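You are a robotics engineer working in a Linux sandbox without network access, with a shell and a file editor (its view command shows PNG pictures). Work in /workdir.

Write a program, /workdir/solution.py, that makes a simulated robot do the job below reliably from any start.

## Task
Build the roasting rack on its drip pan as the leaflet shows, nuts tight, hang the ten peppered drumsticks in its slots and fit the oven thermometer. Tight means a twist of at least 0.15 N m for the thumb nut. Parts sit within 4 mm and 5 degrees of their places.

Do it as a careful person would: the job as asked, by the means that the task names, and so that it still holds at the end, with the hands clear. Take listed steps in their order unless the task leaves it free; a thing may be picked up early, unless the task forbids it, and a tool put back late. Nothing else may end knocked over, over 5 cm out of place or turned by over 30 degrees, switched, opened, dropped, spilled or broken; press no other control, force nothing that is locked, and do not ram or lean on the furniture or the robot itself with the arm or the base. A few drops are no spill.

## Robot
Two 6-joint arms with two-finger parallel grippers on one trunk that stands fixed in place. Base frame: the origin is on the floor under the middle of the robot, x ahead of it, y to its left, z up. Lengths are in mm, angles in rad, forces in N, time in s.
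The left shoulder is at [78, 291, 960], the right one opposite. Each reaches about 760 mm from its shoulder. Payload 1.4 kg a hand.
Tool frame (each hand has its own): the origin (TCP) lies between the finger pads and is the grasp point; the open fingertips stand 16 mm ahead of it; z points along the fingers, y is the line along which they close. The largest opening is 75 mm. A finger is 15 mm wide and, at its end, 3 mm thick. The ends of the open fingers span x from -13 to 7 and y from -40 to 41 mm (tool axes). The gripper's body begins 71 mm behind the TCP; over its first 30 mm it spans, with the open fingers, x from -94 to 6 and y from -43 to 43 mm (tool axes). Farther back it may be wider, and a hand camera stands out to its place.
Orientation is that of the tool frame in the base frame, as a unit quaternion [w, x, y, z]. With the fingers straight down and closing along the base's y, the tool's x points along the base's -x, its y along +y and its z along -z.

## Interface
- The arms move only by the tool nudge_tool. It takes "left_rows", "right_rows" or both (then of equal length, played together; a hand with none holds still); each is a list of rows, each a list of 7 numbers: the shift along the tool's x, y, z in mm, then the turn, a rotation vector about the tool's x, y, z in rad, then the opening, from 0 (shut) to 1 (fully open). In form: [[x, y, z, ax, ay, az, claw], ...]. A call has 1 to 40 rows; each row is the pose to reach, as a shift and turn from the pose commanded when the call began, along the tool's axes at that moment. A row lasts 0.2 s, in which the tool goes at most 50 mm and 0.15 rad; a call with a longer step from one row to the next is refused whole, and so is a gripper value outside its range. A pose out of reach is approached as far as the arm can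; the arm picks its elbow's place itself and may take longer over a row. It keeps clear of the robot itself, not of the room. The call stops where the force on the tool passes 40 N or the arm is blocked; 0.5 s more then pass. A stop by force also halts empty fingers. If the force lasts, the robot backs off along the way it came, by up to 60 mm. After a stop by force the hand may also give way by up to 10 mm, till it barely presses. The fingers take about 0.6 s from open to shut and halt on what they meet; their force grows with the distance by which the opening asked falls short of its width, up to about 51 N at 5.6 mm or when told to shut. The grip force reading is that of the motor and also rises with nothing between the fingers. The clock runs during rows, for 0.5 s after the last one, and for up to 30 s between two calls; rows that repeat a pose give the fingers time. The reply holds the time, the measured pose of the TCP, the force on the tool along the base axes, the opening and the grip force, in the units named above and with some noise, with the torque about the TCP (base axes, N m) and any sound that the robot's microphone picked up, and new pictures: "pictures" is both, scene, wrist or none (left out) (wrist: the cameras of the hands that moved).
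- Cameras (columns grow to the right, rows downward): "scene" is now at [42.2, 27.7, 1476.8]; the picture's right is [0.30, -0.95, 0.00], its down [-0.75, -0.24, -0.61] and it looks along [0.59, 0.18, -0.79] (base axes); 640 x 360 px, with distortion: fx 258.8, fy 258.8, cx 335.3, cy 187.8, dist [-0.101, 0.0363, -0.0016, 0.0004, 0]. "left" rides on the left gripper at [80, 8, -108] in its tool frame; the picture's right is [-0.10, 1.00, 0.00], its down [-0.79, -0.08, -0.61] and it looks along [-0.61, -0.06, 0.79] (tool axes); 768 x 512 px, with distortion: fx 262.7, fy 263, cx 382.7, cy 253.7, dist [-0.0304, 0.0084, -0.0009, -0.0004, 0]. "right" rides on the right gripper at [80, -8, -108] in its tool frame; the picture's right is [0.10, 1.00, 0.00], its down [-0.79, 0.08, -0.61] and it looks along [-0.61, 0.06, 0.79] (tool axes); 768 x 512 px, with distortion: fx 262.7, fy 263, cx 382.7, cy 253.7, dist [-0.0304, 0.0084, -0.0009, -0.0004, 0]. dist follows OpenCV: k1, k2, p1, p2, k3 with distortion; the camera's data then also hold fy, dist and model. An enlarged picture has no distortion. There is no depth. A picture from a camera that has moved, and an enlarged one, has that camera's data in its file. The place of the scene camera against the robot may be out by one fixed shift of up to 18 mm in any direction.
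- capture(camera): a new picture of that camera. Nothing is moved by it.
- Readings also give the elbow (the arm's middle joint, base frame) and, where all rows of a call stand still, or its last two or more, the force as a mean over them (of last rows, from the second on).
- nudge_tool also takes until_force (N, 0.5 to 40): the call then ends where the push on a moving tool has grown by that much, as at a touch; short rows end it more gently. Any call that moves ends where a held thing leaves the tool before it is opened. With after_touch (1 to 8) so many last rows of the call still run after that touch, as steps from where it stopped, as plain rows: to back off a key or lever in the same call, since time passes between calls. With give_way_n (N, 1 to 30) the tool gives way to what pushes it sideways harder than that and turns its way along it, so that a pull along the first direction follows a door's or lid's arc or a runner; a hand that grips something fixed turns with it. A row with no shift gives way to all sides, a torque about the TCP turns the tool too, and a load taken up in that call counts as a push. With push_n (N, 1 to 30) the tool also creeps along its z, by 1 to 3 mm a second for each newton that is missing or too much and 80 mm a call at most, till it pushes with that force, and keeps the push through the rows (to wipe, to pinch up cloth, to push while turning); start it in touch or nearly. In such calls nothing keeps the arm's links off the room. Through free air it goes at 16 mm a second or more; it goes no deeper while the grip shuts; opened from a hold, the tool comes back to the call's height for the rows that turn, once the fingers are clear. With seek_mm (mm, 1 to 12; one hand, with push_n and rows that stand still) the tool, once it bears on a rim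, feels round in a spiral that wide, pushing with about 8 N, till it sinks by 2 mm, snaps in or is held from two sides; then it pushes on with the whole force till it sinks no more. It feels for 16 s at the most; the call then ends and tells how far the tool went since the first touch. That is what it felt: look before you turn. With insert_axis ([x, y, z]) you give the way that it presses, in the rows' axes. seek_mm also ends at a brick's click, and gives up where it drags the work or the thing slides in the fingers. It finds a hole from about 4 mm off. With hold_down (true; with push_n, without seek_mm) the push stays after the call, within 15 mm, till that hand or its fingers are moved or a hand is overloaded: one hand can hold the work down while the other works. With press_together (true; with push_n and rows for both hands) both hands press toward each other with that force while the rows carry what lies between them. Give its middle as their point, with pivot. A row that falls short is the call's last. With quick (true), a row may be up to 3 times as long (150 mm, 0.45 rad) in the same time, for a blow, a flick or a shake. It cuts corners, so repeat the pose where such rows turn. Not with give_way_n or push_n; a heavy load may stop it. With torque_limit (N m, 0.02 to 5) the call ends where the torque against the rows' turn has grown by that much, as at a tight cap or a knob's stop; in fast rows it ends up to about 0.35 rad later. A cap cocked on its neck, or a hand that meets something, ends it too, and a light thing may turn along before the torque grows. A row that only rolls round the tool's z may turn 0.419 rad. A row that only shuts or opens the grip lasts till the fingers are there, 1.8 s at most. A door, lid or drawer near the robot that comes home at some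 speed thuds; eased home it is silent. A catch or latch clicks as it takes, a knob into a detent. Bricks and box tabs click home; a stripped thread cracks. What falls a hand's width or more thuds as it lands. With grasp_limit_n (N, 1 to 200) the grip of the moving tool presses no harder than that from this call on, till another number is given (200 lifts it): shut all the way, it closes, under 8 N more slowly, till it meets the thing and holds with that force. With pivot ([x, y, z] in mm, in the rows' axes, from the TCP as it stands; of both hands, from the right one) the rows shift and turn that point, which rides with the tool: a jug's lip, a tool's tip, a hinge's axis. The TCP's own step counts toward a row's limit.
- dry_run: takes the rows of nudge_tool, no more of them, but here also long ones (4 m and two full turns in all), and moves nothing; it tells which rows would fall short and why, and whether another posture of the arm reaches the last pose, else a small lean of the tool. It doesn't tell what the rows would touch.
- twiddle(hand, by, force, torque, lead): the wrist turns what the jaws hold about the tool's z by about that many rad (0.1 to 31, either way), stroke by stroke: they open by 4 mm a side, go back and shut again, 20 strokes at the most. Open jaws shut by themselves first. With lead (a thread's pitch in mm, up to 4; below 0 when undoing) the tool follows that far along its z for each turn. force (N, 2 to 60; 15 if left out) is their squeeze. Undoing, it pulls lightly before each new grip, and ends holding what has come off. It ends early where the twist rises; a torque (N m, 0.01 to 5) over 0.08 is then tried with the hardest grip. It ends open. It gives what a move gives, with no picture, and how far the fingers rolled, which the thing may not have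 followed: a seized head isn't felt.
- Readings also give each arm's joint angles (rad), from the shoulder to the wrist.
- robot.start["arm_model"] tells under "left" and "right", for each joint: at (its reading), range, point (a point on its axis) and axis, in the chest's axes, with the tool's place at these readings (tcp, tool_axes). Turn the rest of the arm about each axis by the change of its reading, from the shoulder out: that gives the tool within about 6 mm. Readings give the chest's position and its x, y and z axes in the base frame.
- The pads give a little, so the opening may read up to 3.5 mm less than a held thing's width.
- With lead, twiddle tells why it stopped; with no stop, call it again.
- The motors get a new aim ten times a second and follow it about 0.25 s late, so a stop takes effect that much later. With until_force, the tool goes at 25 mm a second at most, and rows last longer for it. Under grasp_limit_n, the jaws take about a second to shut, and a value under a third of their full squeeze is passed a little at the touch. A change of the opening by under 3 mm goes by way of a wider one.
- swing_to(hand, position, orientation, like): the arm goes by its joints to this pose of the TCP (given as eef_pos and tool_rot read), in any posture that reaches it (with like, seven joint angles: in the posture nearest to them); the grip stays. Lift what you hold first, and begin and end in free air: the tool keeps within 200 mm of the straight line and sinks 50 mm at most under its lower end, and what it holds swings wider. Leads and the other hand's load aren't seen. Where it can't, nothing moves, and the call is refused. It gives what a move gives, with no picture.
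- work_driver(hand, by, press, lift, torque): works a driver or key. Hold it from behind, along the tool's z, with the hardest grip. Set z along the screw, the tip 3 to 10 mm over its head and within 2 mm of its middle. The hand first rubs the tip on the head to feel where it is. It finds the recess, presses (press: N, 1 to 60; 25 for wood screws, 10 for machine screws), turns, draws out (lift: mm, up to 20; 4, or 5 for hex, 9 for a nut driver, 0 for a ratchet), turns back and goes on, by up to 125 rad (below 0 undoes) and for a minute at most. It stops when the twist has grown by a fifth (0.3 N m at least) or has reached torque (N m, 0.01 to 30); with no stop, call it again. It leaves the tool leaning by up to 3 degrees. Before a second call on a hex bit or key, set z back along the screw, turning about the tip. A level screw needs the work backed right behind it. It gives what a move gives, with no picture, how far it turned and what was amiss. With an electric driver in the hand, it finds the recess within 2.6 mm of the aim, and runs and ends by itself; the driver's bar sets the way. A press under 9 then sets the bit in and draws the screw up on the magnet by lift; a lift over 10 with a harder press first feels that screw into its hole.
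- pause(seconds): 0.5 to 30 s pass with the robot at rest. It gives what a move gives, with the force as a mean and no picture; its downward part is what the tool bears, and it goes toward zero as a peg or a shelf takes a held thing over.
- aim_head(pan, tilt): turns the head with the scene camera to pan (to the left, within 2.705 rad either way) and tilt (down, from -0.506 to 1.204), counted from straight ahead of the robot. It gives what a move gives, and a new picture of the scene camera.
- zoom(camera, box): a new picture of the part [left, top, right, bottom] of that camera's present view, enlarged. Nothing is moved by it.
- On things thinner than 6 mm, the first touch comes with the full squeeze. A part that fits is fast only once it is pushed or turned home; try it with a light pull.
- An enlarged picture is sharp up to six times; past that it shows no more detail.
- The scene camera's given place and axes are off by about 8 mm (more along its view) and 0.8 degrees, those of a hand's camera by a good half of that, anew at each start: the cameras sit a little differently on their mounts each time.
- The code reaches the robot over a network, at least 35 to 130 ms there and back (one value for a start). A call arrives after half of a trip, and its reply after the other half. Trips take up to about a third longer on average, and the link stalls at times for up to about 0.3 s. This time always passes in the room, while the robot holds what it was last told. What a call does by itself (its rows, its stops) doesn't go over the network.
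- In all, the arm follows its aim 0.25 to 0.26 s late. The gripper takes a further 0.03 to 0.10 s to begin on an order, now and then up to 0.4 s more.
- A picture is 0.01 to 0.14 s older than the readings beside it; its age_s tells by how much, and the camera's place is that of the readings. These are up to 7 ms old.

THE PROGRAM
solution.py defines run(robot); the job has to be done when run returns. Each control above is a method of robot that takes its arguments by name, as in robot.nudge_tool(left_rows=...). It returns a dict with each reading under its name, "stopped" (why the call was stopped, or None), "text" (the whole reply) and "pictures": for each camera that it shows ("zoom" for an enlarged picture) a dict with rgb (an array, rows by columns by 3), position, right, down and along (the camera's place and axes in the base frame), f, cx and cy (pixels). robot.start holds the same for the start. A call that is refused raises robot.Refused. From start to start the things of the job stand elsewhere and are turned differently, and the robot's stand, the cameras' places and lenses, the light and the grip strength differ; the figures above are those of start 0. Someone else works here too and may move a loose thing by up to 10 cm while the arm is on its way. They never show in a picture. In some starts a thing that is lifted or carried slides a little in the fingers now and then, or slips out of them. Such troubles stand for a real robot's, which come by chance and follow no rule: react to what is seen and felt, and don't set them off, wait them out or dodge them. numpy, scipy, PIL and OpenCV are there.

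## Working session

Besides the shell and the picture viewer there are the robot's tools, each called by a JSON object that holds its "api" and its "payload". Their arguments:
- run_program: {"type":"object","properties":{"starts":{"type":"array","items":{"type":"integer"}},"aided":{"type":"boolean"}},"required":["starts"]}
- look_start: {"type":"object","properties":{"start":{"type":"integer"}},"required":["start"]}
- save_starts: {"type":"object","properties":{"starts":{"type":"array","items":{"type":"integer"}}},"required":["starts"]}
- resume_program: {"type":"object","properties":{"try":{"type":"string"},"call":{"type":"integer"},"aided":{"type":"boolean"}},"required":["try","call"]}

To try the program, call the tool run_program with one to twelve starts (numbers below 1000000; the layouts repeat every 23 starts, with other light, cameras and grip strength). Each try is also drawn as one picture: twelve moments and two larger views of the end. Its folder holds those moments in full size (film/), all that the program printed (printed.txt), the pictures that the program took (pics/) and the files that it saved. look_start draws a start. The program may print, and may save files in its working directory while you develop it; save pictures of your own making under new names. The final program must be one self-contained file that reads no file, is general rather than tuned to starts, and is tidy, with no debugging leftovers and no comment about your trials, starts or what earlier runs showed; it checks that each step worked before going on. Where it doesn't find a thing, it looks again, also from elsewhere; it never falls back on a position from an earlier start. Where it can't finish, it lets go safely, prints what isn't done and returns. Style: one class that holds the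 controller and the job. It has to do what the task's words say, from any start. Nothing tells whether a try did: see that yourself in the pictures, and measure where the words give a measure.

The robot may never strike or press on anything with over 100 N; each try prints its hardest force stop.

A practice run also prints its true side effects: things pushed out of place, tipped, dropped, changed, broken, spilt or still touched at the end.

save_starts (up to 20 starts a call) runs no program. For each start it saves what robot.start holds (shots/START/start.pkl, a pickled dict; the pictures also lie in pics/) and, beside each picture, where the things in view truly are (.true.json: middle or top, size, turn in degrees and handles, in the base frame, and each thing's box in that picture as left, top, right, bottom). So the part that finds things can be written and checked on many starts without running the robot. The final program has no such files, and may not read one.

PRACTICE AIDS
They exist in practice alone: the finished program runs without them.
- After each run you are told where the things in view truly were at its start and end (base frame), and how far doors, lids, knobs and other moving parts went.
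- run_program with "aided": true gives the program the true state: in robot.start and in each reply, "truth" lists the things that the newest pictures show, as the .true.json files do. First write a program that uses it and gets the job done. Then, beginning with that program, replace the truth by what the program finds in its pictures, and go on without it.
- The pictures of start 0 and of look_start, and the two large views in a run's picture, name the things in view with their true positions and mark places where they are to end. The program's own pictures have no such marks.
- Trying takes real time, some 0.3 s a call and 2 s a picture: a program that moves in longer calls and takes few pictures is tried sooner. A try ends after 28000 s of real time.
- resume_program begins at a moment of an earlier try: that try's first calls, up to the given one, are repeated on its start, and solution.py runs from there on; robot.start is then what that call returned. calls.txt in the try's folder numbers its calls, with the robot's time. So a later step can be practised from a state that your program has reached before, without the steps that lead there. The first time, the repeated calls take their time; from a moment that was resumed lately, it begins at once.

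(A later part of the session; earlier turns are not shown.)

```bash
cd /workdir; cat src/e_look.py src/f_find.py
```

```text
    # Looking

    def landmarks(self, eye):
        """The edges of the kit that show from this place."""
        mat = rectangle_edges((0, 0, MAT_TOP), MAT_HALF, 14, 18)
        mat[faces(eye, mat), 2] = TABLE_TOP + 2
        rim = rectangle_edges((0, 0, PAN_RIM), PAN_HALF, 10, 12)
        sockets = [rectangle_edges((*corner, SOCKET_TOP), (10.5, 10.5), 5) for corner in CORNERS]
        fixed = np.vstack([mat[np.abs(mat[:, 1]) > 100], edges_at(self.pan, np.vstack([rim[~faces(eye, rim)]] + sockets))])
        edges = [fixed[in_sight(eye, fixed[:, :3], self.boxes(skip=UNSEEN))]]
        for part in self.parts:
            if part.pose is not None and part.kind.landmark:
                outline = part_edges(part.kind, part.pose, eye, 4)[::part.kind.landmark]
                edges.append(outline[in_sight(eye, outline[:, :3], self.boxes(skip=UNSEEN + (part,)))])
        return np.vstack(edges)

    def covered(self, camera, view):
        """The view, with what the robot and its load hide of it masked out."""
        for hand, arm in self.arms.items():
            frames = self.shoulder(hand) @ np.array(link_frames(self.joints(hand)))
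            groups = ARM_BALLS + ((1, balls_along((0, 0, 0), (0, 0, 264), 45, 7)), (6, gripper_balls(hand, arm.width)))
            if camera == hand:
                groups = ((6, gripper_balls(hand, arm.width)[:-7]),)
                if arm.part is not None:
                    groups += ((6, part_balls(arm.part.kind, inverse(frames[6]) @ self.held(hand))),)
            for link, balls in groups if camera in (hand, "scene") else ():
                cover(view.mask, view, placed(frames[link], balls[:, :3]), balls[:, 3] + 4)
        return view

    def picture(self, hand):
        picture = self.call("capture", camera=hand)["pictures"][hand]
        self.arms[hand].read = camera_pose(picture) @ inverse(self.arms[hand].mount)
        return self.covered(hand, make_view(picture, self.camera(hand), self.gains[hand]))

    def balance(self, camera, views):
        """Takes the colour cast out of a camera's pictures, by the colour of the mat."""
        border = rectangle_edges((0, 0, MAT_TOP), np.subtract(MAT_HALF, 10), 6, 10)[:, :3]
        border = border[np.abs(border[:, 1]) > 110]
        colours = np.vstack([sample(view.soft, project(view, border))[in_view(view, project(view, border))] for view in views]) + 1
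        self.gains[camera] = self.gains[camera] * np.clip(MAT_COLOUR / np.median(colours / colours[:, 1:2], 0), 0.8, 1.25)

    def zoomed(self, camera, view, middle, half):
        size = np.array(view.image.shape[1::-1], float)
        middle = np.clip(middle, half, size - half)
        window = [int(v) for v in np.r_[middle - half, middle + half]]
        picture = self.call("zoom", camera=camera, box=window)["pictures"]["zoom"]
        return self.covered(camera, make_view(picture, view.pose, self.gains[camera]))

    def enlarged(self, camera, view, points, most=5.0):
        """An enlarged picture of these points, from a camera that has not moved since the view."""
        size = np.array(view.image.shape[1::-1], float)
        pixels = project(view, np.asarray(points, float))
        half = size / 2 * np.clip((np.ptp(pixels, axis=0) / size).max(), 1 / most, 0.9)
        return self.zoomed(camera, view, (pixels.min(0) + pixels.max(0)) / 2, half)

    def panorama(self, points):
        """A sharp picture of these points from the head, joined from enlarged ones."""
        view, times = self.survey(points)[0], 3.6
        size = np.array(view.image.shape[1::-1], float)
        pixels = project(view, np.asarray(points, float))
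        low, high = np.maximum(pixels.min(0), 0), np.minimum(pixels.max(0), size)
        counts = np.ceil((high - low) * times / size * 1.05)
        focal, centre = view.focal * times, (view.centre - low) * times
        image = cv2.warpAffine(view.image, np.c_[times * np.eye(2), -low * times], tuple(int(v) for v in (high - low) * times))
        for tile in np.array(grid(*map(np.arange, counts))).T:
            part = self.zoomed("scene", view, low + (high - low) * (tile + 0.5) / counts, size / 2 / times)
            ratio = focal / part.focal
            cv2.warpAffine(part.image, np.c_[ratio * np.eye(2), centre - ratio * part.centre], image.shape[1::-1], image,
                           cv2.INTER_LINEAR, cv2.BORDER_TRANSPARENT)
        picture = {"rgb": image, "f": focal, "cx": centre[0], "cy": centre[1]}
        return self.covered("scene", make_view(picture, view.pose, self.gains["scene"]))

    def learn_errors(self, hand, slopes, fit):
        """Takes over a fit of some quantities that depend on the arm's errors by these slopes."""
        arm = self.arms[hand]
        expected = slopes @ arm.covariance @ slopes.T
        gain = arm.covariance @ slopes.T @ np.linalg.inv(expected)
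        arm.errors = arm.errors + gain @ fit.values
        arm.covariance = arm.covariance - gain @ (expected - fit.covariance) @ gain.T

    def rough_matches(self, view, edges, spread):
        """A few changes of a camera's pose that put the edges about where the red of the mat ends."""
        best, edges = np.zeros((1, 6)), edges[::len(edges) // 200 + 1]
        for share, blur in ((1.2, 9), (0.45, 5), (0.2, 3), (0.1, 2)):
            changes = best[self.random.integers(len(best), size=4000)]
            changes = changes + share * self.random.multivariate_normal(np.zeros(6), spread, 4000)
            poses = frame(view.pose[:3, 3] + changes[:, :3], turn(changes[:, 3:]) @ view.pose[:3, :3])
            scores = edge_scores(view, edge_field(redness(view), blur), edges_at(view.pose @ inverse(poses), edges))
            best = changes[np.argsort(-scores)[:40]]
        return best[:12:3]

    def look(self, hand):
        """A picture from a hand, matched to the kit; the match corrects the model of the arm."""
        arm = self.arms[hand]
        view = self.picture(hand)
        joints = self.motor_joints(hand)
        if arm.seen_at is not None:
            kept = np.ones(len(arm.errors))
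            kept[PASSING] = np.exp(-0.05 - 2 * np.abs(joints - arm.seen_at).max())
            arm.errors = arm.errors * kept
            arm.covariance = arm.covariance * np.outer(kept, kept) + np.diag((1 - kept ** 2) * ERROR_PRIOR[1] ** 2)
        arm.seen_at = joints
        pose = view.pose = self.camera(hand)
        slopes = np.array([difference(self.camera(hand, arm.errors + 1e-4 * probe), pose) / 1e-4
                           for probe in np.eye(len(arm.errors))]).T
        spread = slopes @ arm.covariance @ slopes.T
        doubt = np.sqrt(np.trace(spread[3:, 3:]) + np.trace(spread[:3, :3]) / 250 ** 2)
        edges = thinned(view, self.landmarks(pose[:3, 3]))

        def attempt(covariance, start, reaches):
            return fit_edges([view], lambda change, _: edges_at(pose @ inverse(nudged(pose, change)), edges),
                             slopes @ covariance @ slopes.T, reaches, start)

        fit = attempt(arm.covariance, None, (5, 3, 2))
        if doubt > 1.0 * DEG:
            fits = [attempt(arm.covariance, start, (7, 5, 3, 2, 2)) for start in self.rough_matches(view, edges, spread)]
            fit = max([fit] + fits, key=lambda each: each.hits)
        elif fit.share < 0.72:
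            wider = arm.covariance.copy()
            wider[PASSING, PASSING] += np.diag(3 * ERROR_PRIOR[1, PASSING]) ** 2
            second = attempt(wider, None, (12, 8, 5, 3, 2))
            if second.hits > max(45, 1.15 * fit.hits) and second.share > 0.55:
                fit, arm.covariance = second, wider
        view.matched = fit.hits >= 35 and fit.share > 0.5
        if view.matched:
            self.learn_errors(hand, slopes, fit)
            view.pose = self.camera(hand)
        return view

    def find_site(self):
        """Finds the mat and the pan with the head camera."""
        for pan, tilt in ((0, 1.0), (0.25, 0.95), (-0.25, 0.95)):
            picture = self.call("aim_head", pan=pan, tilt=tilt)["pictures"]["scene"]
            view = make_view(picture, camera_pose(picture), self.gains["scene"])
            x, y, yaw = grid(np.arange(300, 620, 8), np.arange(-240, 240, 8), np.arange(-12, 13, 2) * DEG)
            sites = frame(np.c_[x, y, 0 * x], spin(2, yaw))
            edges = self.landmarks(np.array([-400, 0, HEAD[2]]))
            site = sites[np.argmax(edge_scores(view, edge_field(redness(view), 3), edges_at(sites, edges[::2])))]
            edges = self.landmarks(placed(inverse(site), [view.pose[:3, 3]])[0])
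            level = site @ frame((0, 0, MAT_TOP))
            fit = fit_edges([view], lambda change, _: edges_at(nudged(level, change) @ frame((0, 0, -MAT_TOP)), edges),
                            [20, 20, 12, 0.7 * DEG, 0.7 * DEG, 3 * DEG], (8, 5, 3, 2, 2))
            if fit.share > 0.5:
                self.site = nudged(site, fit.values * [1, 1, 0, 0, 0, 1])
                self.head_error = frame((0, 0, MAT_TOP)) @ inverse(nudged(level, fit.values)) @ self.site
                view.pose = self.head_error @ inverse(self.site) @ view.pose
                self.balance("scene", [view])
                return
        raise Trouble("the mat with the pan is not in sight")

    def survey(self, points):
        """Turns the head to some points. Gives a plain and an enlarged picture, both matched to the kit."""
        way = placed(self.site, [np.mean(points, 0)])[0] - HEAD
        picture = self.call("aim_head", pan=float(np.arctan2(way[1], way[0])),
                            tilt=float(min(1.2, np.arctan2(-way[2], np.hypot(*way[:2])))))["pictures"]["scene"]
        read = inverse(self.site) @ camera_pose(picture)
        pose = self.head_error @ read
        views = [self.covered("scene", make_view(picture, pose, self.gains["scene"]))]
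        views.append(self.enlarged("scene", views[0], points))
        landmarks = self.landmarks(pose[:3, 3])
        shown = {id(view): thinned(view, landmarks) for view in views}

        def pushed(change):
            return frame((*change[6:8], 0), spin(2, change[8]))

        def shape(change, view):
            edges = shown[id(view)]
            on_pan = (np.abs(edges[:, :2] - self.pan[:2, 3]) < np.add(PAN_HALF, 15)).all(1)
            return edges_at(pose @ inverse(nudged(pose, change)), np.where(on_pan[:, None], edges_at(pushed(change), edges), edges))

        fit = fit_edges(views, shape, [3, 3, 3, 0.3 * DEG, 0.3 * DEG, 0.3 * DEG, 2, 2, 0.7 * DEG], (5, 3, 2, 2))
        if fit.hits >= 40:
            views[0].pose = views[1].pose = nudged(pose, fit.values)
            self.head_error = views[0].pose @ inverse(read)
            if np.linalg.norm(fit.values[6:] * [1, 1, 150]) > 2.5:
                self.move_pan(pushed(fit.values))
        return views

    def move_pan(self, motion):
        """Records that the pan, with all that is fitted on it, has been pushed by this motion."""
        self.pan = motion @ self.pan
        for part in self.parts:
            if part.fitted:
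                part.pose = motion @ part.pose
        (x, y), low = PAN_HALF, TABLE_TOP
        self.obstacles["pan"] = ([block((-x, -y, low), (x, y, PAN_FLOOR), self.pan)]
                                 + [block((-x, side - 2, low), (x, side + 2, PAN_RIM), self.pan) for side in (2 - y, y - 2)]
                                 + [block((end - 2, -y, low), (end + 2, y, PAN_RIM), self.pan) for end in (2 - x, x - 2)])
        self.obstacles["sockets"] = [block((*corner - 10.5, low), (*corner + 10.5, SOCKET_TOP), self.pan) for corner in CORNERS]

    def calibrate(self, hand):
        """Shows the kit to a hand's camera from several postures, then finds the fingers in its pictures."""
        arm, inward = self.arms[hand], MIRROR[hand]
        way = -self.shoulder(hand)[:2, 3]
        self.set_jaws(hand, FULL_OPENING)
        for attempt in range(3):
            arm.errors, arm.covariance, views = ERROR_PRIOR[0].copy(), np.diag(ERROR_PRIOR[1] ** 2), []
            for aside, out, height, lean, roll, tilt in np.roll(VIEWPOINTS, attempt, 0):
                heading = np.arctan2(way[1], way[0]) - inward * aside * DEG
                origin = self.shoulder(hand)[:3, 3] * [1, 1, 0] + (out * np.cos(heading), out * np.sin(heading), height)
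                pose = frame(origin, pointing(heading, lean * DEG) @ spin(0, inward * tilt * DEG) @ spin(2, -inward * roll * DEG))
                if self.strain(hand, pose[None, None], self.boxes(), FULL_OPENING, least=5)[0] < np.inf:
                    self.travel(hand, pose)
                    views.append(self.look(hand))
            if sum(view.matched for view in views) >= max(4, len(views) - 1) and self.find_fingers(hand, views):
                self.balance(hand, views)
                return
        raise Trouble("the %s hand's camera could not be matched to the kit" % hand)

    def find_fingers(self, hand, views):
        arm = self.arms[hand]
        mount, edges = nudged(arm.mount, arm.errors[MOUNT]), finger_edges(arm.width)
        views = [Record(**{**vars(view), "pose": mount, "mask": None}) for view in views]
        shifts = np.array(grid(*[np.arange(-9, 9.1, 1.2)] * 3)).T
        start = shifts[np.argmax(sum(edge_scores(view, edge_field(view.soft, 1.5), edges_at(frame(-shifts), edges)) for view in views))]
        fit = fit_edges(views, lambda change, _: edges_at(mount @ inverse(nudged(mount, change)), edges),
                        arm.covariance[MOUNT, MOUNT], (3, 2, 2), np.r_[start, 0, 0, 0])
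        if fit.share > 0.5:
            self.learn_errors(hand, np.eye(len(arm.errors))[MOUNT], fit)
        return fit.share > 0.5

    # Finding the parts

    def known(self, kind, fitted=False):
        return [part for part in self.parts if part.kind is kind and part.fitted == fitted and part.pose is not None]

    def missing(self, kind):
        return kind.count - sum(part.kind is kind for part in self.parts)

    def occupant(self, kind, goal, fitted=True):
        """The part of this kind that stands at a goal, if any."""
        return next((part for part in self.known(kind, fitted)
                     if part.pose[2, 2] > 0.9 and np.linalg.norm(part.pose[:3, 3] - goal[:3, 3]) < 26), None)

    def forget(self, parts):
        self.parts = [part for part in self.parts if not any(part is other for other in parts)]

    def ground(self, low, high, step=4.0):
        """Spots on whatever a part can lie on, between two corners."""
        x, y = grid(*(np.arange(max(low[k], TABLE[0][k]), min(high[k], TABLE[1][k]), step) for k in (0, 1)))

        def within(half):
            return (np.abs(x) < half[0]) & (np.abs(y) < half[1])

        spots = np.c_[x, y, np.select([within(PAN_HALF), within(MAT_HALF)], [PAN_FLOOR, MAT_TOP], TABLE_TOP)]
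        if self.known(PLATE, fitted=True):
            spots = np.vstack([spots, spots[within(PLATE_HALF)] * [1, 1, 0] + PLATE_TOP * UP])
        return spots[distances(spots + 20 * UP, self.obstacles["leaflet"]) > 0]

    def unexplained(self, view, but):
        """The view with the pan's edges and the parts on record, but for these, masked out."""
        walls = np.vstack([rectangle_edges((0, 0, z), np.subtract(PAN_HALF, inward), 4, 10)
                           for z, inward in ((PAN_RIM, 1), (PAN_RIM - 8, 3), (PAN_FLOOR, 7), (MAT_TOP, 2))])
        balls = np.vstack([np.c_[walls[:, :3], np.full(len(walls), 4.5)], np.c_[CORNERS, np.full((4, 2), (770, 18))]])
        balls = balls[in_sight(view.pose[:3, 3], balls[:, :3], self.plate_boxes())]
        balls[:, :3] = placed(self.pan, balls[:, :3])
        for part in self.parts:
            if part.pose is not None and not any(part is other for other in but) and not (part.kind is PLATE and part.fitted):
                balls = np.vstack([balls, part_balls(part.kind, part.pose) + [0, 0, 0, 3 + 12 * (part.kind is PLATE)]])
        return Record(**{**vars(view), "mask": cover(view.mask.copy(), view, balls[:, :3], balls[:, 3])})

    def plate_boxes(self):
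        return [each for plate in self.known(PLATE, fitted=True) for each in part_boxes(PLATE, plate.pose)]

    def sighted(self, view, kind, spots, rests, most, but=()):
        """Fits of parts in a view that are neither on record, but for these, nor in each other's way."""
        others, found = self.boxes(skip=FIXTURES + tuple(but)), []
        spots = spots[in_sight(view.pose[:3, 3], spots + 12 * UP, self.plate_boxes())]
        view = self.unexplained(view, tuple(but) + (tuple(self.known(POST)) if kind is LEG else ()))
        for fit in search(view, kind, spots, rests, self.random, most):
            balls = part_balls(kind, fit.pose)
            if fit.score > 0.33 and fit.share > 0.55 and (distances(balls[:, :3], others) > 0.4 * balls[:, 3]).all():
                found.append(fit)
                others = others + part_boxes(kind, fit.pose)
        return found[:most]

    def take_stock(self, view, kind, spots):
        """Puts the missing parts of a kind that a view shows on record."""
        for rests in (kind.rests[:1], kind.rests) if kind is LEG else (kind.rests,):
            for fit in self.sighted(view, kind, spots, rests, self.missing(kind)) if self.missing(kind) else ():
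                self.parts.append(Record(kind=kind, pose=fit.pose, fitted=False, tight=False))

    def overview(self, kinds):
        """Looks over the table with the head, for the missing parts of these kinds."""
        self.park()
        view = self.panorama(corners_of((*np.subtract(TABLE[0], 25), TABLE_TOP), (*TABLE[1], TABLE_TOP + 40)))
        for kind in kinds:
            spots = self.ground(*TABLE)
            for name, spot in self.vain_spots:
                spots = spots[(np.linalg.norm(spots[:, :2] - spot[:2], axis=1) > 20) | (name != kind.name)]
            self.take_stock(view, kind, spots)

    def aim_hand(self, point, aside=0.0):
        """Brings a hand's camera to where it sees a point from about this far aside; returns that hand, if any."""
        turned_by, lean, distance = grid(np.arange(-90, 91, 15) * DEG, np.arange(-20, 50, 15) * DEG, (200, 260, 320))
        options = []
        for hand in HANDS:
            way = point - self.shoulder(hand)[:3, 3]
            eyes = self.arms[hand].mount[:3, 3] + distance[:, None] * np.array([-0.35, 0, 0.94])
            tools = frame(point, pointing(np.arctan2(way[1], way[0]) + turned_by, lean)) @ frame(-eyes)
            costs = self.strain(hand, tools[:, None], self.boxes(), FULL_OPENING, least=7.9)
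            costs += 2 * np.abs(turned_by - aside) + np.abs(lean) + distance / 200 + np.linalg.norm(way) / 300
            options.append((costs.min(), hand, tools[costs.argmin()]))
        cost, hand, tool = min(options, key=lambda option: option[0])
        if cost == np.inf:
            return None
        self.park(but=hand)
        self.arms[hand].opening = FULL_OPENING
        self.travel(hand, tool)
        return hand

    def find(self, kinds):
        """Looks for the missing parts of these kinds: with the head, then with the hands from all sides."""
        if any(self.missing(kind) for kind in kinds):
            self.overview(kinds)
        for y, x, aside in zip(*grid((-430, -200, 0, 200, 430), (150, -90), (-0.8, 0.8))):
            hand = any(self.missing(kind) for kind in kinds) and self.aim_hand(np.array([x, y, MAT_TOP]), aside)
            if hand:
                view = self.look(hand)
                for kind in kinds:
                    self.take_stock(view, kind, self.ground((x - 170, y - 170), (x + 170, y + 170)))

    def close_look(self, hand, part):
        """Finds a part again from the hand above it; False if it is not near its place on record."""
        kind, view, middle = part.kind, self.look(hand), middle_of(part.kind, part.pose)
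        near = self.enlarged(hand, view, surroundings(kind, part.pose, 14))
        fits = [refit(near, kind, part.pose, resting_spread(kind), self.boxes(skip=UNSEEN + (part,)), self.random)]
        if kind in (NUT, THERMOMETER):
            spots = self.ground(middle - 14, middle + 14, 2)
            fits += search(near, kind, spots[np.abs(spots[:, 2] - middle[2]) < 45], kind.rests, self.random, 1)
        scores = pose_scores(near, edge_field(near.soft, near.scale), kind, np.array([fit.pose for fit in fits]), 2.5)
        fit = fits[np.argmax(scores + [fit.share for fit in fits])]
        if fit.share > 0.55:
            part.pose = fit.pose
            return True
        for fit in self.sighted(view, kind, self.ground(middle - 130, middle + 130), kind.rests, 1, but=(part,)):
            part.pose = fit.pose
            return False
        self.vain_spots.append((kind.name, middle))
        self.forget([part])
        raise Trouble("a %s is no longer where it was" % kind.name)

    def sight_plate(self, view, pose, doubt):
        """Fits the plate in a new picture from the head, which has not moved since the view; the doubt is that of its height."""
        near = self.enlarged("scene", view, placed(pose, corners_of((-170, -85, 0), (170, 85, 0))))
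        return refit(near, PLATE, pose, np.diag([3, 3, doubt, doubt / 150, doubt / 150, 0.03]) ** 2, (), self.random)

    def check_hold(self, hand):
        """Measures how the part lies between the fingers."""
        self.check_grip(hand)
        arm = self.arms[hand]
        kind, view = arm.part.kind, self.look(hand)
        tool, fingers = self.tool(hand), finger_boxes(arm.width)
        hold = inverse(tool) @ self.held(hand)
        near = self.enlarged(hand, view, surroundings(kind, tool @ hold, 22 if kind is LEG else 10))
        near = Record(**{**vars(near), "pose": inverse(tool) @ view.pose, "mask": None})
        # The part can slide along the pads, most of all downward, and turn about the point where they meet it.
        lever = middle_of(kind, hold) - [0, 0, 8]
        slopes = np.block([[np.eye(3), np.cross(np.eye(3), lever).T], [np.zeros((3, 3)), np.eye(3)]])
        spread = slopes @ np.diag([1.5, 0.7, 1.5, 0.012, kind.play, 0.02]) ** 2 @ slopes.T
        fit = refit(near, kind, hold, spread, fingers, self.random)
        for slip in range(-6, 28 if kind is LEG else 10, 3) if fit.share < 0.85 else ():
            slipped = fit_part([near], kind, shifted(hold, -slip * tool[2, :3] * [1, 0, 1]), spread, fingers)
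            fit = slipped if slipped.share > fit.share + 0.06 else fit
        if fit.share > 0.45:
            arm.hold = fit.pose
        return fit

    def sight_fitted(self, part, camera, view):
        """Fits a part that should be in its place, from a camera that has not moved since the view."""
        kind = part.kind
        near = self.enlarged(camera, view, surroundings(kind, part.pose, 12))
        return refit(near, kind, part.pose, np.diag(kind.doubt) ** 2, self.boxes(skip=UNSEEN + (part,)), self.random)

    def rack_view(self):
        self.park()
        return self.survey(placed(self.pan, corners_of((-170, -95, PAN_FLOOR), (170, 95, PLATE_TOP + 20))))[0]

    def confirm(self, part, goal, camera, view=None):
        """Makes sure that a part is in its place; what one camera doubts, the other kind of camera settles."""
        kind = part.kind

        def miss(fit):
            offset = (fit.pose[:3, 3] - goal[:3, 3]) * [1, 1, kind is not NUT]
            return np.linalg.norm(offset) if fit.share > 0.5 else np.inf

        fit = self.sight_fitted(part, camera, view or self.look(camera))
        if miss(fit) > PLACE_TOLERANCE:
            other = "scene" if camera in HANDS else self.aim_hand(placed(part.pose, [kind.holds.heights[0] * UP])[0])
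            if other:
                fit = min(fit, self.sight_fitted(part, other, self.rack_view() if other == "scene" else self.look(other)), key=miss)
        if miss(fit) == np.inf:
            self.forget([part])
            raise Trouble("a %s is not in its place" % kind.name)
        if miss(fit) > PLACE_TOLERANCE and kind is not NUT:
            part.pose, part.fitted = fit.pose, False
            raise Trouble("a %s sits %.1f mm off its place" % (kind.name, miss(fit)))
        return fit
```

```bash
cd /workdir; cat src/g_handle.py
```

```text
    # Handling

    def backed_off(self, tools, distance):
        """Tool poses drawn back, half along the fingers and half upward."""
        return shifted(tools, distance * unit(UP - tools[..., :3, 2]))

    def awkwardness(self, tools):
        """The camera has to look down on the work, and level jaws are best."""
        return 30 * np.maximum(tools[..., 2, :3] @ CAMERA_AXIS + 0.4, 0) ** 2 + 2 * np.abs(tools[..., 2, 1])

    def hold_costs(self, kind, poses, skip=(), rise=32):
        """For each pose of a part, and each hold of either hand: the cost of that hold, and the tool's pose."""
        holds = kind.holds
        alike = poses[:, None] @ frame(axes=spin(2, np.arange(kind.alike) * 2 * np.pi / kind.alike))
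        tools = alike[:, None] @ holds.tools[:, None]
        widths = np.broadcast_to(holds.widths[:, None], tools.shape[:3])
        likely = (tools[..., 2, 2] < -0.1) & (np.abs(tools[..., 2, 1]) < 0.55) & np.isfinite(holds.costs)[:, None]
        boxes, results = self.boxes(skip=skip), []
        for hand in HANDS:
            costs = np.full(tools.shape[:3], np.inf)
            for k, width in zip(*grid(np.arange(len(poses)), np.unique(holds.widths))):
                chosen = likely[k] & (widths[k] == width)
                if chosen.any():
                    some = tools[k, chosen]
                    ways = np.stack([some, shifted(some, rise * UP), self.backed_off(some, 50)], 1)
                    costs[k, chosen] = self.strain(hand, ways, boxes, width + JAW_ROOM) + self.awkwardness(some)
            best = costs.argmin(2)
            results.append((costs.min(2) + holds.costs / 2, np.take_along_axis(tools, best[..., None, None, None], 2)[:, :, 0]))
        return [np.concatenate(each, 1) for each in zip(*results)]

    def slot_costs(self, goal, skip):
        """The same for a drumstick in its slot. It swings in the fingers, so every hold leads to the hand's best pose."""
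        heading, lean = grid(np.arange(0, 360, 7.5) * DEG, np.arange(0, 80, 10) * DEG)
        tools = knuckle_holds(knuckle_of(goal), heading, lean)
        outside = shifted(tools, (0, 60 * np.sign(goal[1, 3]), 9))
        ways = np.stack([shifted(tools, 7 * UP), outside, self.backed_off(tools, 50)], 1)
        costs = np.array([self.strain(hand, ways, self.boxes(skip=skip), 28 + JAW_ROOM) for hand in HANDS])
        costs += self.awkwardness(tools) + 3 * np.abs(np.cos(heading))
        count = len(DRUMSTICK.holds.costs)
        return np.repeat(costs.min(1), count)[None], np.repeat(tools[costs.argmin(1)], count, 0)[None]

    def stops(self, kind, goal):
        """Poses in which a part can be set down, away from a goal."""
        if kind is LEG:
            sockets = self.pan @ frame(np.c_[CORNERS, np.full(4, PAN_FLOOR)])
            return np.array([socket for socket in sockets if np.linalg.norm(socket - goal) > 10
                             and not self.occupant(LEG, socket) and not self.occupant(LEG, socket, fitted=False)])
        if kind not in (NUT, THERMOMETER):
            return ()
        x, y = grid(np.arange(-120, 121, 30), np.r_[-520, np.arange(-390, 391, 30)])
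        spots = np.c_[x, y, np.where(np.abs(y) < MAT_HALF[1], MAT_TOP, TABLE_TOP)]
        spots = spots[distances(spots + 12 * UP, self.boxes(skip=("ground", "robot"))) > (40 if kind is NUT else 70)]
        spots = spots[np.linalg.norm(spots - goal[:3, 3], axis=1) > 170]
        chosen = []
        for hand, out in zip(*grid(HANDS, (260, 360, 460))) if len(spots) else ():
            reach = np.linalg.norm(spots[:, :2] - self.shoulder(hand)[:2, 3], axis=1)
            chosen.append(np.argmin(np.abs(reach - out) + 0.15 * np.abs(spots[:, 1]) + 500 * (spots[:, 1] * MIRROR[hand] > 0)))
        poses = [posed(kind, spot + height * UP, spin(2, heading * DEG) @ spin(1, tilt * DEG))
                 for spot in spots[sorted(set(chosen))] for tilt, height, headings in kind.rests[:3]
                 for heading in range(0, 360, 30 if tilt % 180 else 360)]
        return np.array(poses + [self.pan @ frame((x, 0, PLATE_TOP)) for x in (-100, -55, 55) if kind is NUT])

    def next_move(self, kind, goal):
        """The first move that takes a part to a goal.

        Where no one hold serves well all the way, the part is set down at stops and taken anew."""
        astray = self.occupant(kind, goal, fitted=False)
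        parts, skip = ([astray], (astray,)) if astray else (self.known(kind), ())
        if not parts:
            raise Trouble("no %s is in sight" % kind.name)
        taking, tools = map(np.concatenate, zip(*(self.hold_costs(kind, part.pose[None], (part,)) for part in parts)))
        if kind is DRUMSTICK:
            (onward,), (ends,) = self.slot_costs(goal, skip)
            taking += [[5.0 * (part.pose[1, 3] * goal[1, 3] < 0)] for part in parts]
        else:
            (onward,), (ends,) = self.hold_costs(kind, goal[None], skip, kind.depth + kind.hover)
        places, final = np.repeat(goal[None], len(onward), 0), np.ones(len(onward), bool)
        stops = self.stops(kind, goal)
        if len(stops) and taking.min() + onward.min() + 2 * REGRASP_COST < (taking + onward).min():
            costs, halts = self.hold_costs(kind, stops, rise=45 if kind is LEG else 32)
            # A part that is set down a step or two off its resting tilt settles by itself.
            runs, offsets = np.arange(len(onward)).reshape(-1, 36), np.array([0] if kind is LEG else [0, 1, -1, 2, -2])
            steps, askew = np.array([np.roll(runs, offset, 1).ravel() for offset in offsets]), 3 * offsets[:, None] ** 2
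            for _ in range(3):
                setting = costs[:, steps] + askew + (costs + onward).min(1)[:, None, None] + REGRASP_COST
                stop, step = np.divmod(setting.reshape(-1, len(onward)).argmin(0), len(offsets))
                better = np.flatnonzero(setting.min((0, 1)) < onward)
                onward[better], places[better], final[better] = setting.min((0, 1))[better], stops[stop[better]], False
                ends[better] = halts[stop[better], steps[step[better], better]]
        which, best = divmod(np.argmin(taking + onward), len(onward))
        if taking[which, best] + onward[best] == np.inf:
            return self.clearing_move(parts)
        return planned(parts[which], best, tools[which, best], ends[best], places[best], final[best])

    def clearing_move(self, blocked):
        """A move that takes a small loose part out of the way of one of these parts."""
        for part in blocked:
            for other in self.known(THERMOMETER) + self.known(NUT):
                stops = self.stops(other.kind, part.pose)
                if other is not part and len(stops) and np.linalg.norm(middle_of(other.kind, other.pose) - part.pose[:3, 3]) < 140:
                    (taking,), (tools,) = self.hold_costs(other.kind, other.pose[None], (other,))
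                    costs, halts = self.hold_costs(other.kind, stops)
                    stop, best = divmod(np.argmin(costs + taking), len(taking))
                    if costs[stop, best] + taking[best] < np.inf:
                        return planned(other, best, tools[best], halts[stop, best], stops[stop], False)
        raise Trouble("no %s is within reach" % blocked[0].kind.name)

    def lift_way(self, hand, kind, pose):
        """Tool poses that lift a part off its pose. A drumstick is drawn up over its thick end till it hangs."""
        tool = self.tool(hand)
        if kind is not DRUMSTICK or pose[2, 2] > 0.7:
            way = shifted(tool, np.linspace(0, kind.lift, kind.lift // 8 + 2)[:, None] * UP)
            return way[np.cumprod(self.margin(hand, self.solve(hand, way)) > 0.02).astype(bool)]
        knuckle = knuckle_of(pose)
        inward, outward = unit((self.shoulder(hand)[:3, 3] - knuckle) * [1, 1, 0]), unit(pose[:3, 2] * [-1, -1, 0])
        pull, aside, lean = grid((0, 30, 60, 90), np.arange(-30, 31, 15) * DEG, np.arange(-10, 50, 10) * DEG)
        ends = knuckle_holds(knuckle + 75 * outward + 162 * UP + pull[:, None] * inward, heading_of(tool) + aside, lean)
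        changes = np.array([difference(end, tool) for end in ends])
        ways = np.array([[nudged(tool, change * share ** np.array([1.6, 1.6, 1, 1, 1, 1])) for share in np.linspace(0, 1, 17)]
                         for change in changes])
        costs = self.strain(hand, ways[:, 2::2], self.boxes(), 28, least=0.5)
        costs += pull / 40 + 2 * np.abs(aside) + np.linalg.norm(changes[:, 3:], axis=1)
        if costs.min() == np.inf:
            raise Trouble("there is no room to lift a drumstick")
        return ways[costs.argmin()]

    def pick_up(self, move):
        """Takes a part as planned; False if it turns out to lie elsewhere."""
        hand, part, kind = move.hand, move.part, move.part.kind
        arm, before = self.arms[hand], part.pose
        self.park(but=hand)
        arm.opening = move.width + JAW_ROOM
        self.travel(hand, self.backed_off(move.tool, 50))
        if not self.close_look(hand, part):
            return False
        grip = frame(move.height * UP)
        shift, (old, new) = (part.pose @ grip - before @ grip)[:3, 3], (before[:3, 2], part.pose[:3, 2])
        if np.linalg.norm(shift) > 10 or old @ new < np.cos(9 * DEG):
            return False
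        yaw = np.cross(old, new)[2] if abs(old[2]) < 0.9 else difference(part.pose, before)[5] * (kind.alike < 8)
        tool = nudged(move.tool, np.r_[shift * [1, 1, 0.5], 0, 0, yaw])
        self.slide(hand, self.backed_off(tool, 12), step=16)
        self.slide(hand, tool, step=5)
        self.settle(hand, tool, 1.4)
        width = self.set_jaws(hand, 0, kind.squeeze)
        if not -4.5 < width - move.width < 3 or width < 0.4:
            raise Trouble("the fingers shut to %.1f mm on a %s" % (width, kind.name))
        # The pads centre the part and square it up.
        hold = inverse(self.tool(hand)) @ part.pose @ grip
        hold[1, 3] = 0
        squared = hold[1, :3] * (np.abs(hold[1, :3]) > 0.7 if kind is LEG or abs(hold[1, 2]) > 0.7 else [1, 1, 0])
        arm.hold = nudged(hold, np.r_[0, 0, 0, np.cross(hold[:3, :3] @ squared, [0, 1, 0])]) @ inverse(grip)
        arm.source, part.pose = part.pose, None
        try:
            arm.lifted = self.lift_way(hand, kind, arm.source)
        except Trouble:
            part.pose = arm.source
            raise
        arm.part, arm.grip_width = part, width
        self.follow(hand, self.solve(hand, arm.lifted))
        self.check_grip(hand)
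        return True

    def check_grip(self, hand):
        arm = self.arms[hand]
        if arm.width < 0.6 * arm.grip_width:
            name = arm.part.kind.name
            self.forget([arm.part])
            arm.part = None
            raise Trouble("a %s slipped out of the fingers" % name)

    def carrying(self, hand, place, tool):
        """The tool pose, near this one, that puts the held part at a place."""
        arm = self.arms[hand]
        if arm.part.kind is DRUMSTICK:
            return shifted(tool, knuckle_of(place) - knuckle_of(tool @ arm.hold))
        sector = 2 * np.pi / arm.part.kind.alike
        about = (inverse(place) @ tool @ arm.hold)[:2, :2]
        about = np.arctan2(about[1, 0] - about[0, 1], about[0, 0] + about[1, 1])
        about = about if sector < 0.5 else np.round(about / sector) * sector
        return place @ frame(axes=spin(2, about)) @ inverse(arm.hold)

    def let_go(self, hand, pose, fitted=False):
        """Opens the fingers, with the arm's push taken off first, and draws the hand back. Returns the part."""
        arm = self.arms[hand]
        self.slide(hand, self.tool(hand), learn=False)
        part, arm.part = arm.part, None
        part.pose, part.fitted = pose, fitted
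        self.draw_back(hand)
        return part

    def draw_back(self, hand):
        arm = self.arms[hand]
        if arm.opening == 0:
            self.set_jaws(hand, arm.width + JAW_ROOM, 200)
        way = self.solve(hand, self.backed_off(self.tool(hand), np.array([0, 4, 14, 26, 38, 50])[:, None]))
        self.follow(hand, way[np.cumprod(np.isfinite(way).all(1)).astype(bool)])

    def set_down(self, hand, tool, place):
        self.travel(hand, shifted(tool, 25 * UP))
        self.check_grip(hand)
        self.look(hand)
        self.lower(hand, tool, 3)
        self.let_go(hand, place)

    def lower(self, hand, tool, beyond):
        """Goes down to a tool pose and presses on by some way; returns how far above the pose the part stays."""
        self.slide(hand, shifted(tool, -beyond * UP), step=4, learn=False)
        return ((self.tool(hand) - tool) @ self.arms[hand].hold[:, 3])[2]

    def stir(self, hand, tool, radius, twist=0.0, turns=3):
        """Feels round a tool pose in a widening spiral, and comes back to it."""
        share = np.linspace(0.03, 1, 10 * turns)
        angle = 2 * np.pi * turns * share + self.random.uniform(0, 2 * np.pi)
        size = np.sqrt(share)[:, None]
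        changes = size * np.c_[radius * np.cos(angle), radius * np.sin(angle), np.zeros((len(share), 3)), twist * np.sin(1.6 * angle)]
        poses = [nudged(tool, change) for change in changes] + [nudged(tool, -0.4 * changes[-1]), tool]
        self.follow(hand, self.solve(hand, np.array(poses)), learn=False)

    def mate(self, hand, place, tool):
        """Lowers the held part to its place, which it has to slip into or over."""
        arm, kind = self.arms[hand], self.arms[hand].part.kind

        def hovering():
            tools = shifted(self.carrying(hand, place, tool), np.linspace(kind.depth + 6, kind.depth + kind.hover, 6)[:, None] * UP)
            return tools[np.count_nonzero(self.margin(hand, self.solve(hand, tools[1:])) > 0.03)]

        self.travel(hand, hovering())
        for attempt in range(5):
            self.check_hold(hand)
            tool = self.carrying(hand, place, tool)
            above = shifted(tool, (kind.depth + 4) * UP)
            self.slide(hand, above, step=5)
            if self.settle(hand, above, 0.9, [arm.hold[:3, 3]], height=0.3) < 4 and self.feel_in(hand, tool, kind.depth, 2.5 + attempt):
                return
            self.slide(hand, hovering(), step=6, learn=False)
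        raise Trouble("a %s does not go into its place" % kind.name)

    def feel_in(self, hand, tool, depth, radius):
        """From just above: feels for the opening within a radius, then pushes the part home. True if it gets there."""
        height = self.lower(hand, shifted(tool, depth * UP), 6) + depth
        if height > depth - 3:
            self.stir(hand, shifted(tool, (depth - 7) * UP), radius)
            height = ((self.tool(hand) - tool) @ self.arms[hand].hold[:, 3])[2]
        if height > depth - 3:
            return False
        tool = shifted(tool, np.clip(difference(self.tool(hand), tool)[:3], -3, 3) * [1, 1, 0])
        height = self.lower(hand, tool, 6)
        if height > 2.5:
            self.stir(hand, shifted(tool, -9 * UP), 2.5, turns=2)
            height = self.lower(hand, tool, 9)
        return height < 2.5

    def bring(self, kind, goal):
        """Picks up a part with a hold that serves at the goal; returns the hand and the tool's pose there."""
        for _ in range(10):
            move = self.next_move(kind, goal)
            if not self.pick_up(move):
                continue
            if move.final:
                return move.hand, move.end
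            if move.part.kind is LEG:
                self.mate(move.hand, move.place, move.end)
                self.let_go(move.hand, move.place)
            else:
                self.set_down(move.hand, move.end, move.place)
        raise Trouble("a %s cannot be got into a hold that serves" % kind.name)

    def put_back(self, hand):
        """Returns the held part to where it was taken from."""
        arm = self.arms[hand]
        self.check_grip(hand)
        if arm.part.kind is LEG and arm.source[2, 2] > 0.9:
            self.mate(hand, arm.source, arm.lifted[0])
        else:
            self.glide(hand, arm.lifted[-1])
            self.follow(hand, self.solve(hand, arm.lifted[::-1]), learn=False)
        self.let_go(hand, arm.source)

    def recover(self):
        """Gets both hands empty and clear of the work."""
        for hand, arm in self.arms.items():
            for _ in range(2):
                with suppress(*self.troubles):
                    if arm.part is not None:
                        self.put_back(hand)
            if arm.part is not None:
                self.forget([arm.part])
                arm.part = None
            with suppress(*self.troubles):
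                if arm.opening == 0 or self.clearance(hand, self.joints(hand), self.boxes(), arm.width) < 10:
                    self.draw_back(hand)
        with suppress(*self.troubles):
            self.park()

    # Screwing

    def stroke_plan(self, nut):
        """The hand, its lean and the two headings of the longest clockwise stroke round a nut on its stud."""
        seated, plans = shifted(nut.pose, (PLATE_TOP - nut.pose[2, 3]) * UP), []
        for hand, lean in zip(*grid(HANDS, np.arange(0, 70, 10) * DEG)):
            way = seated[:3, 3] - self.shoulder(hand)[:3, 3]
            headings = np.arctan2(way[1], way[0]) + np.arange(93, -94, -3) * DEG
            ways = shifted(nut_holds(seated, headings, lean)[:, None], np.array([[4], [12]]) * UP)
            free = np.isfinite(self.strain(hand, ways, self.boxes(skip=(nut,)), NUT_OPENING, least=3))
            free &= self.margin(hand, self.solve(hand, ways)).min(1) > 0.15
            plans += [Record(hand=str(hand), lean=lean, first=headings[start], last=headings[end - 1])
                      for start, end in np.flatnonzero(np.diff(np.r_[0, free, 0])).reshape(-1, 2) if end > start + 4]
        if not plans:
            raise Trouble("no hand can turn a nut")
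        return max(plans, key=lambda plan: plan.first - plan.last - 0.8 * plan.lean)

    def go_round(self, plan, nut, heading, step, **options):
        """Swings the tool round a nut to a heading; returns the reply and how far the tool is off the nut's axis."""
        hand, middle = plan.hand, (plan.first + plan.last) / 2
        now = middle + (heading_of(self.tool(hand)) - middle + np.pi) % (2 * np.pi) - np.pi
        count = int(abs(heading - now) / step) + 1
        shares = np.r_[0.4, np.arange(1, count) + 0.2, count, count + 0.4] / (count + 0.4)
        reply = self.follow(hand, self.solve(hand, nut_holds(nut.pose, now + (heading - now) * shares, plan.lean)), **options)
        tool = self.tool(hand)
        return reply, np.linalg.norm((tool - nut_holds(nut.pose, heading_of(tool), plan.lean))[:2] @ [-2, 0, 9, 1])

    def turn_nut(self, plan, nut, angle, force, torque, step):
        """Turns a nut down by an angle, stroke by stroke, in steps of this size. True once it resists with the torque."""
        hand, resists = plan.hand, False
        while angle > 0.05 and not resists:
            self.go_round(plan, nut, plan.first, 0.3, opening=NUT_OPENING, quick=True)
            self.settle(hand, nut_holds(nut.pose, plan.first, plan.lean), 1.7, tries=3)
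            if not 18 < self.set_jaws(hand, 0, force) < 27:
                raise Trouble("the fingers miss a nut")
            span = min(angle, plan.first - plan.last)
            count = int(span / (12 * step)) + 1
            for heading in plan.first - span * np.arange(1, count + 1) / count:
                nut.pose = shifted(nut.pose, -min(span / count / (2 * np.pi), nut.pose[2, 3] - PLATE_TOP) * UP)
                reply, aside = self.go_round(plan, nut, heading, step, learn=False, torque_limit=torque, quick=step > 0.14)
                if reply["stopped"] or aside > 5:
                    resists = bool(reply["stopped"])
                    self.set_jaws(hand, NUT_OPENING)
                    break
            angle -= span
        if self.arms[hand].opening == 0:
            self.set_jaws(hand, NUT_OPENING)
        return resists

    def tighten(self, nut, goal):
        """Runs a nut down its stud, watching its height, until it is seated and resists a twist well over the one asked for."""
        plan = self.stroke_plan(nut)
        hand, resists = plan.hand, False
        for attempt in range(16):
            if np.linalg.norm(self.tool(hand)[:3, 3] - nut.pose[:3, 3]) > 40 or not attempt:
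                self.park(but=hand)
                self.arms[hand].opening = NUT_OPENING
                self.travel(hand, self.backed_off(nut_holds(nut.pose, plan.first, plan.lean), 25))
                self.look(hand)
                self.slide(hand, nut_holds(nut.pose, plan.first, plan.lean), step=6)
            height = nut.pose[2, 3] - PLATE_TOP
            if resists and height < 0.9 and self.turn_nut(plan, nut, 0.45, *FINAL_TURN):
                nut.tight = True
                self.draw_back(hand)
                return
            if height > 1.4:
                resists = self.turn_nut(plan, nut, 2 * np.pi * min(height - 1, 2), *RUNNING_TURN)
            else:
                resists = self.turn_nut(plan, nut, 2 * np.pi, *SEATING_TURN)
            height = np.clip(self.confirm(nut, goal, hand).pose[2, 3] - PLATE_TOP, 0, THREAD_LENGTH + 1)
            nut.pose = shifted(goal, height * UP)
        raise Trouble("a nut does not come tight")
```

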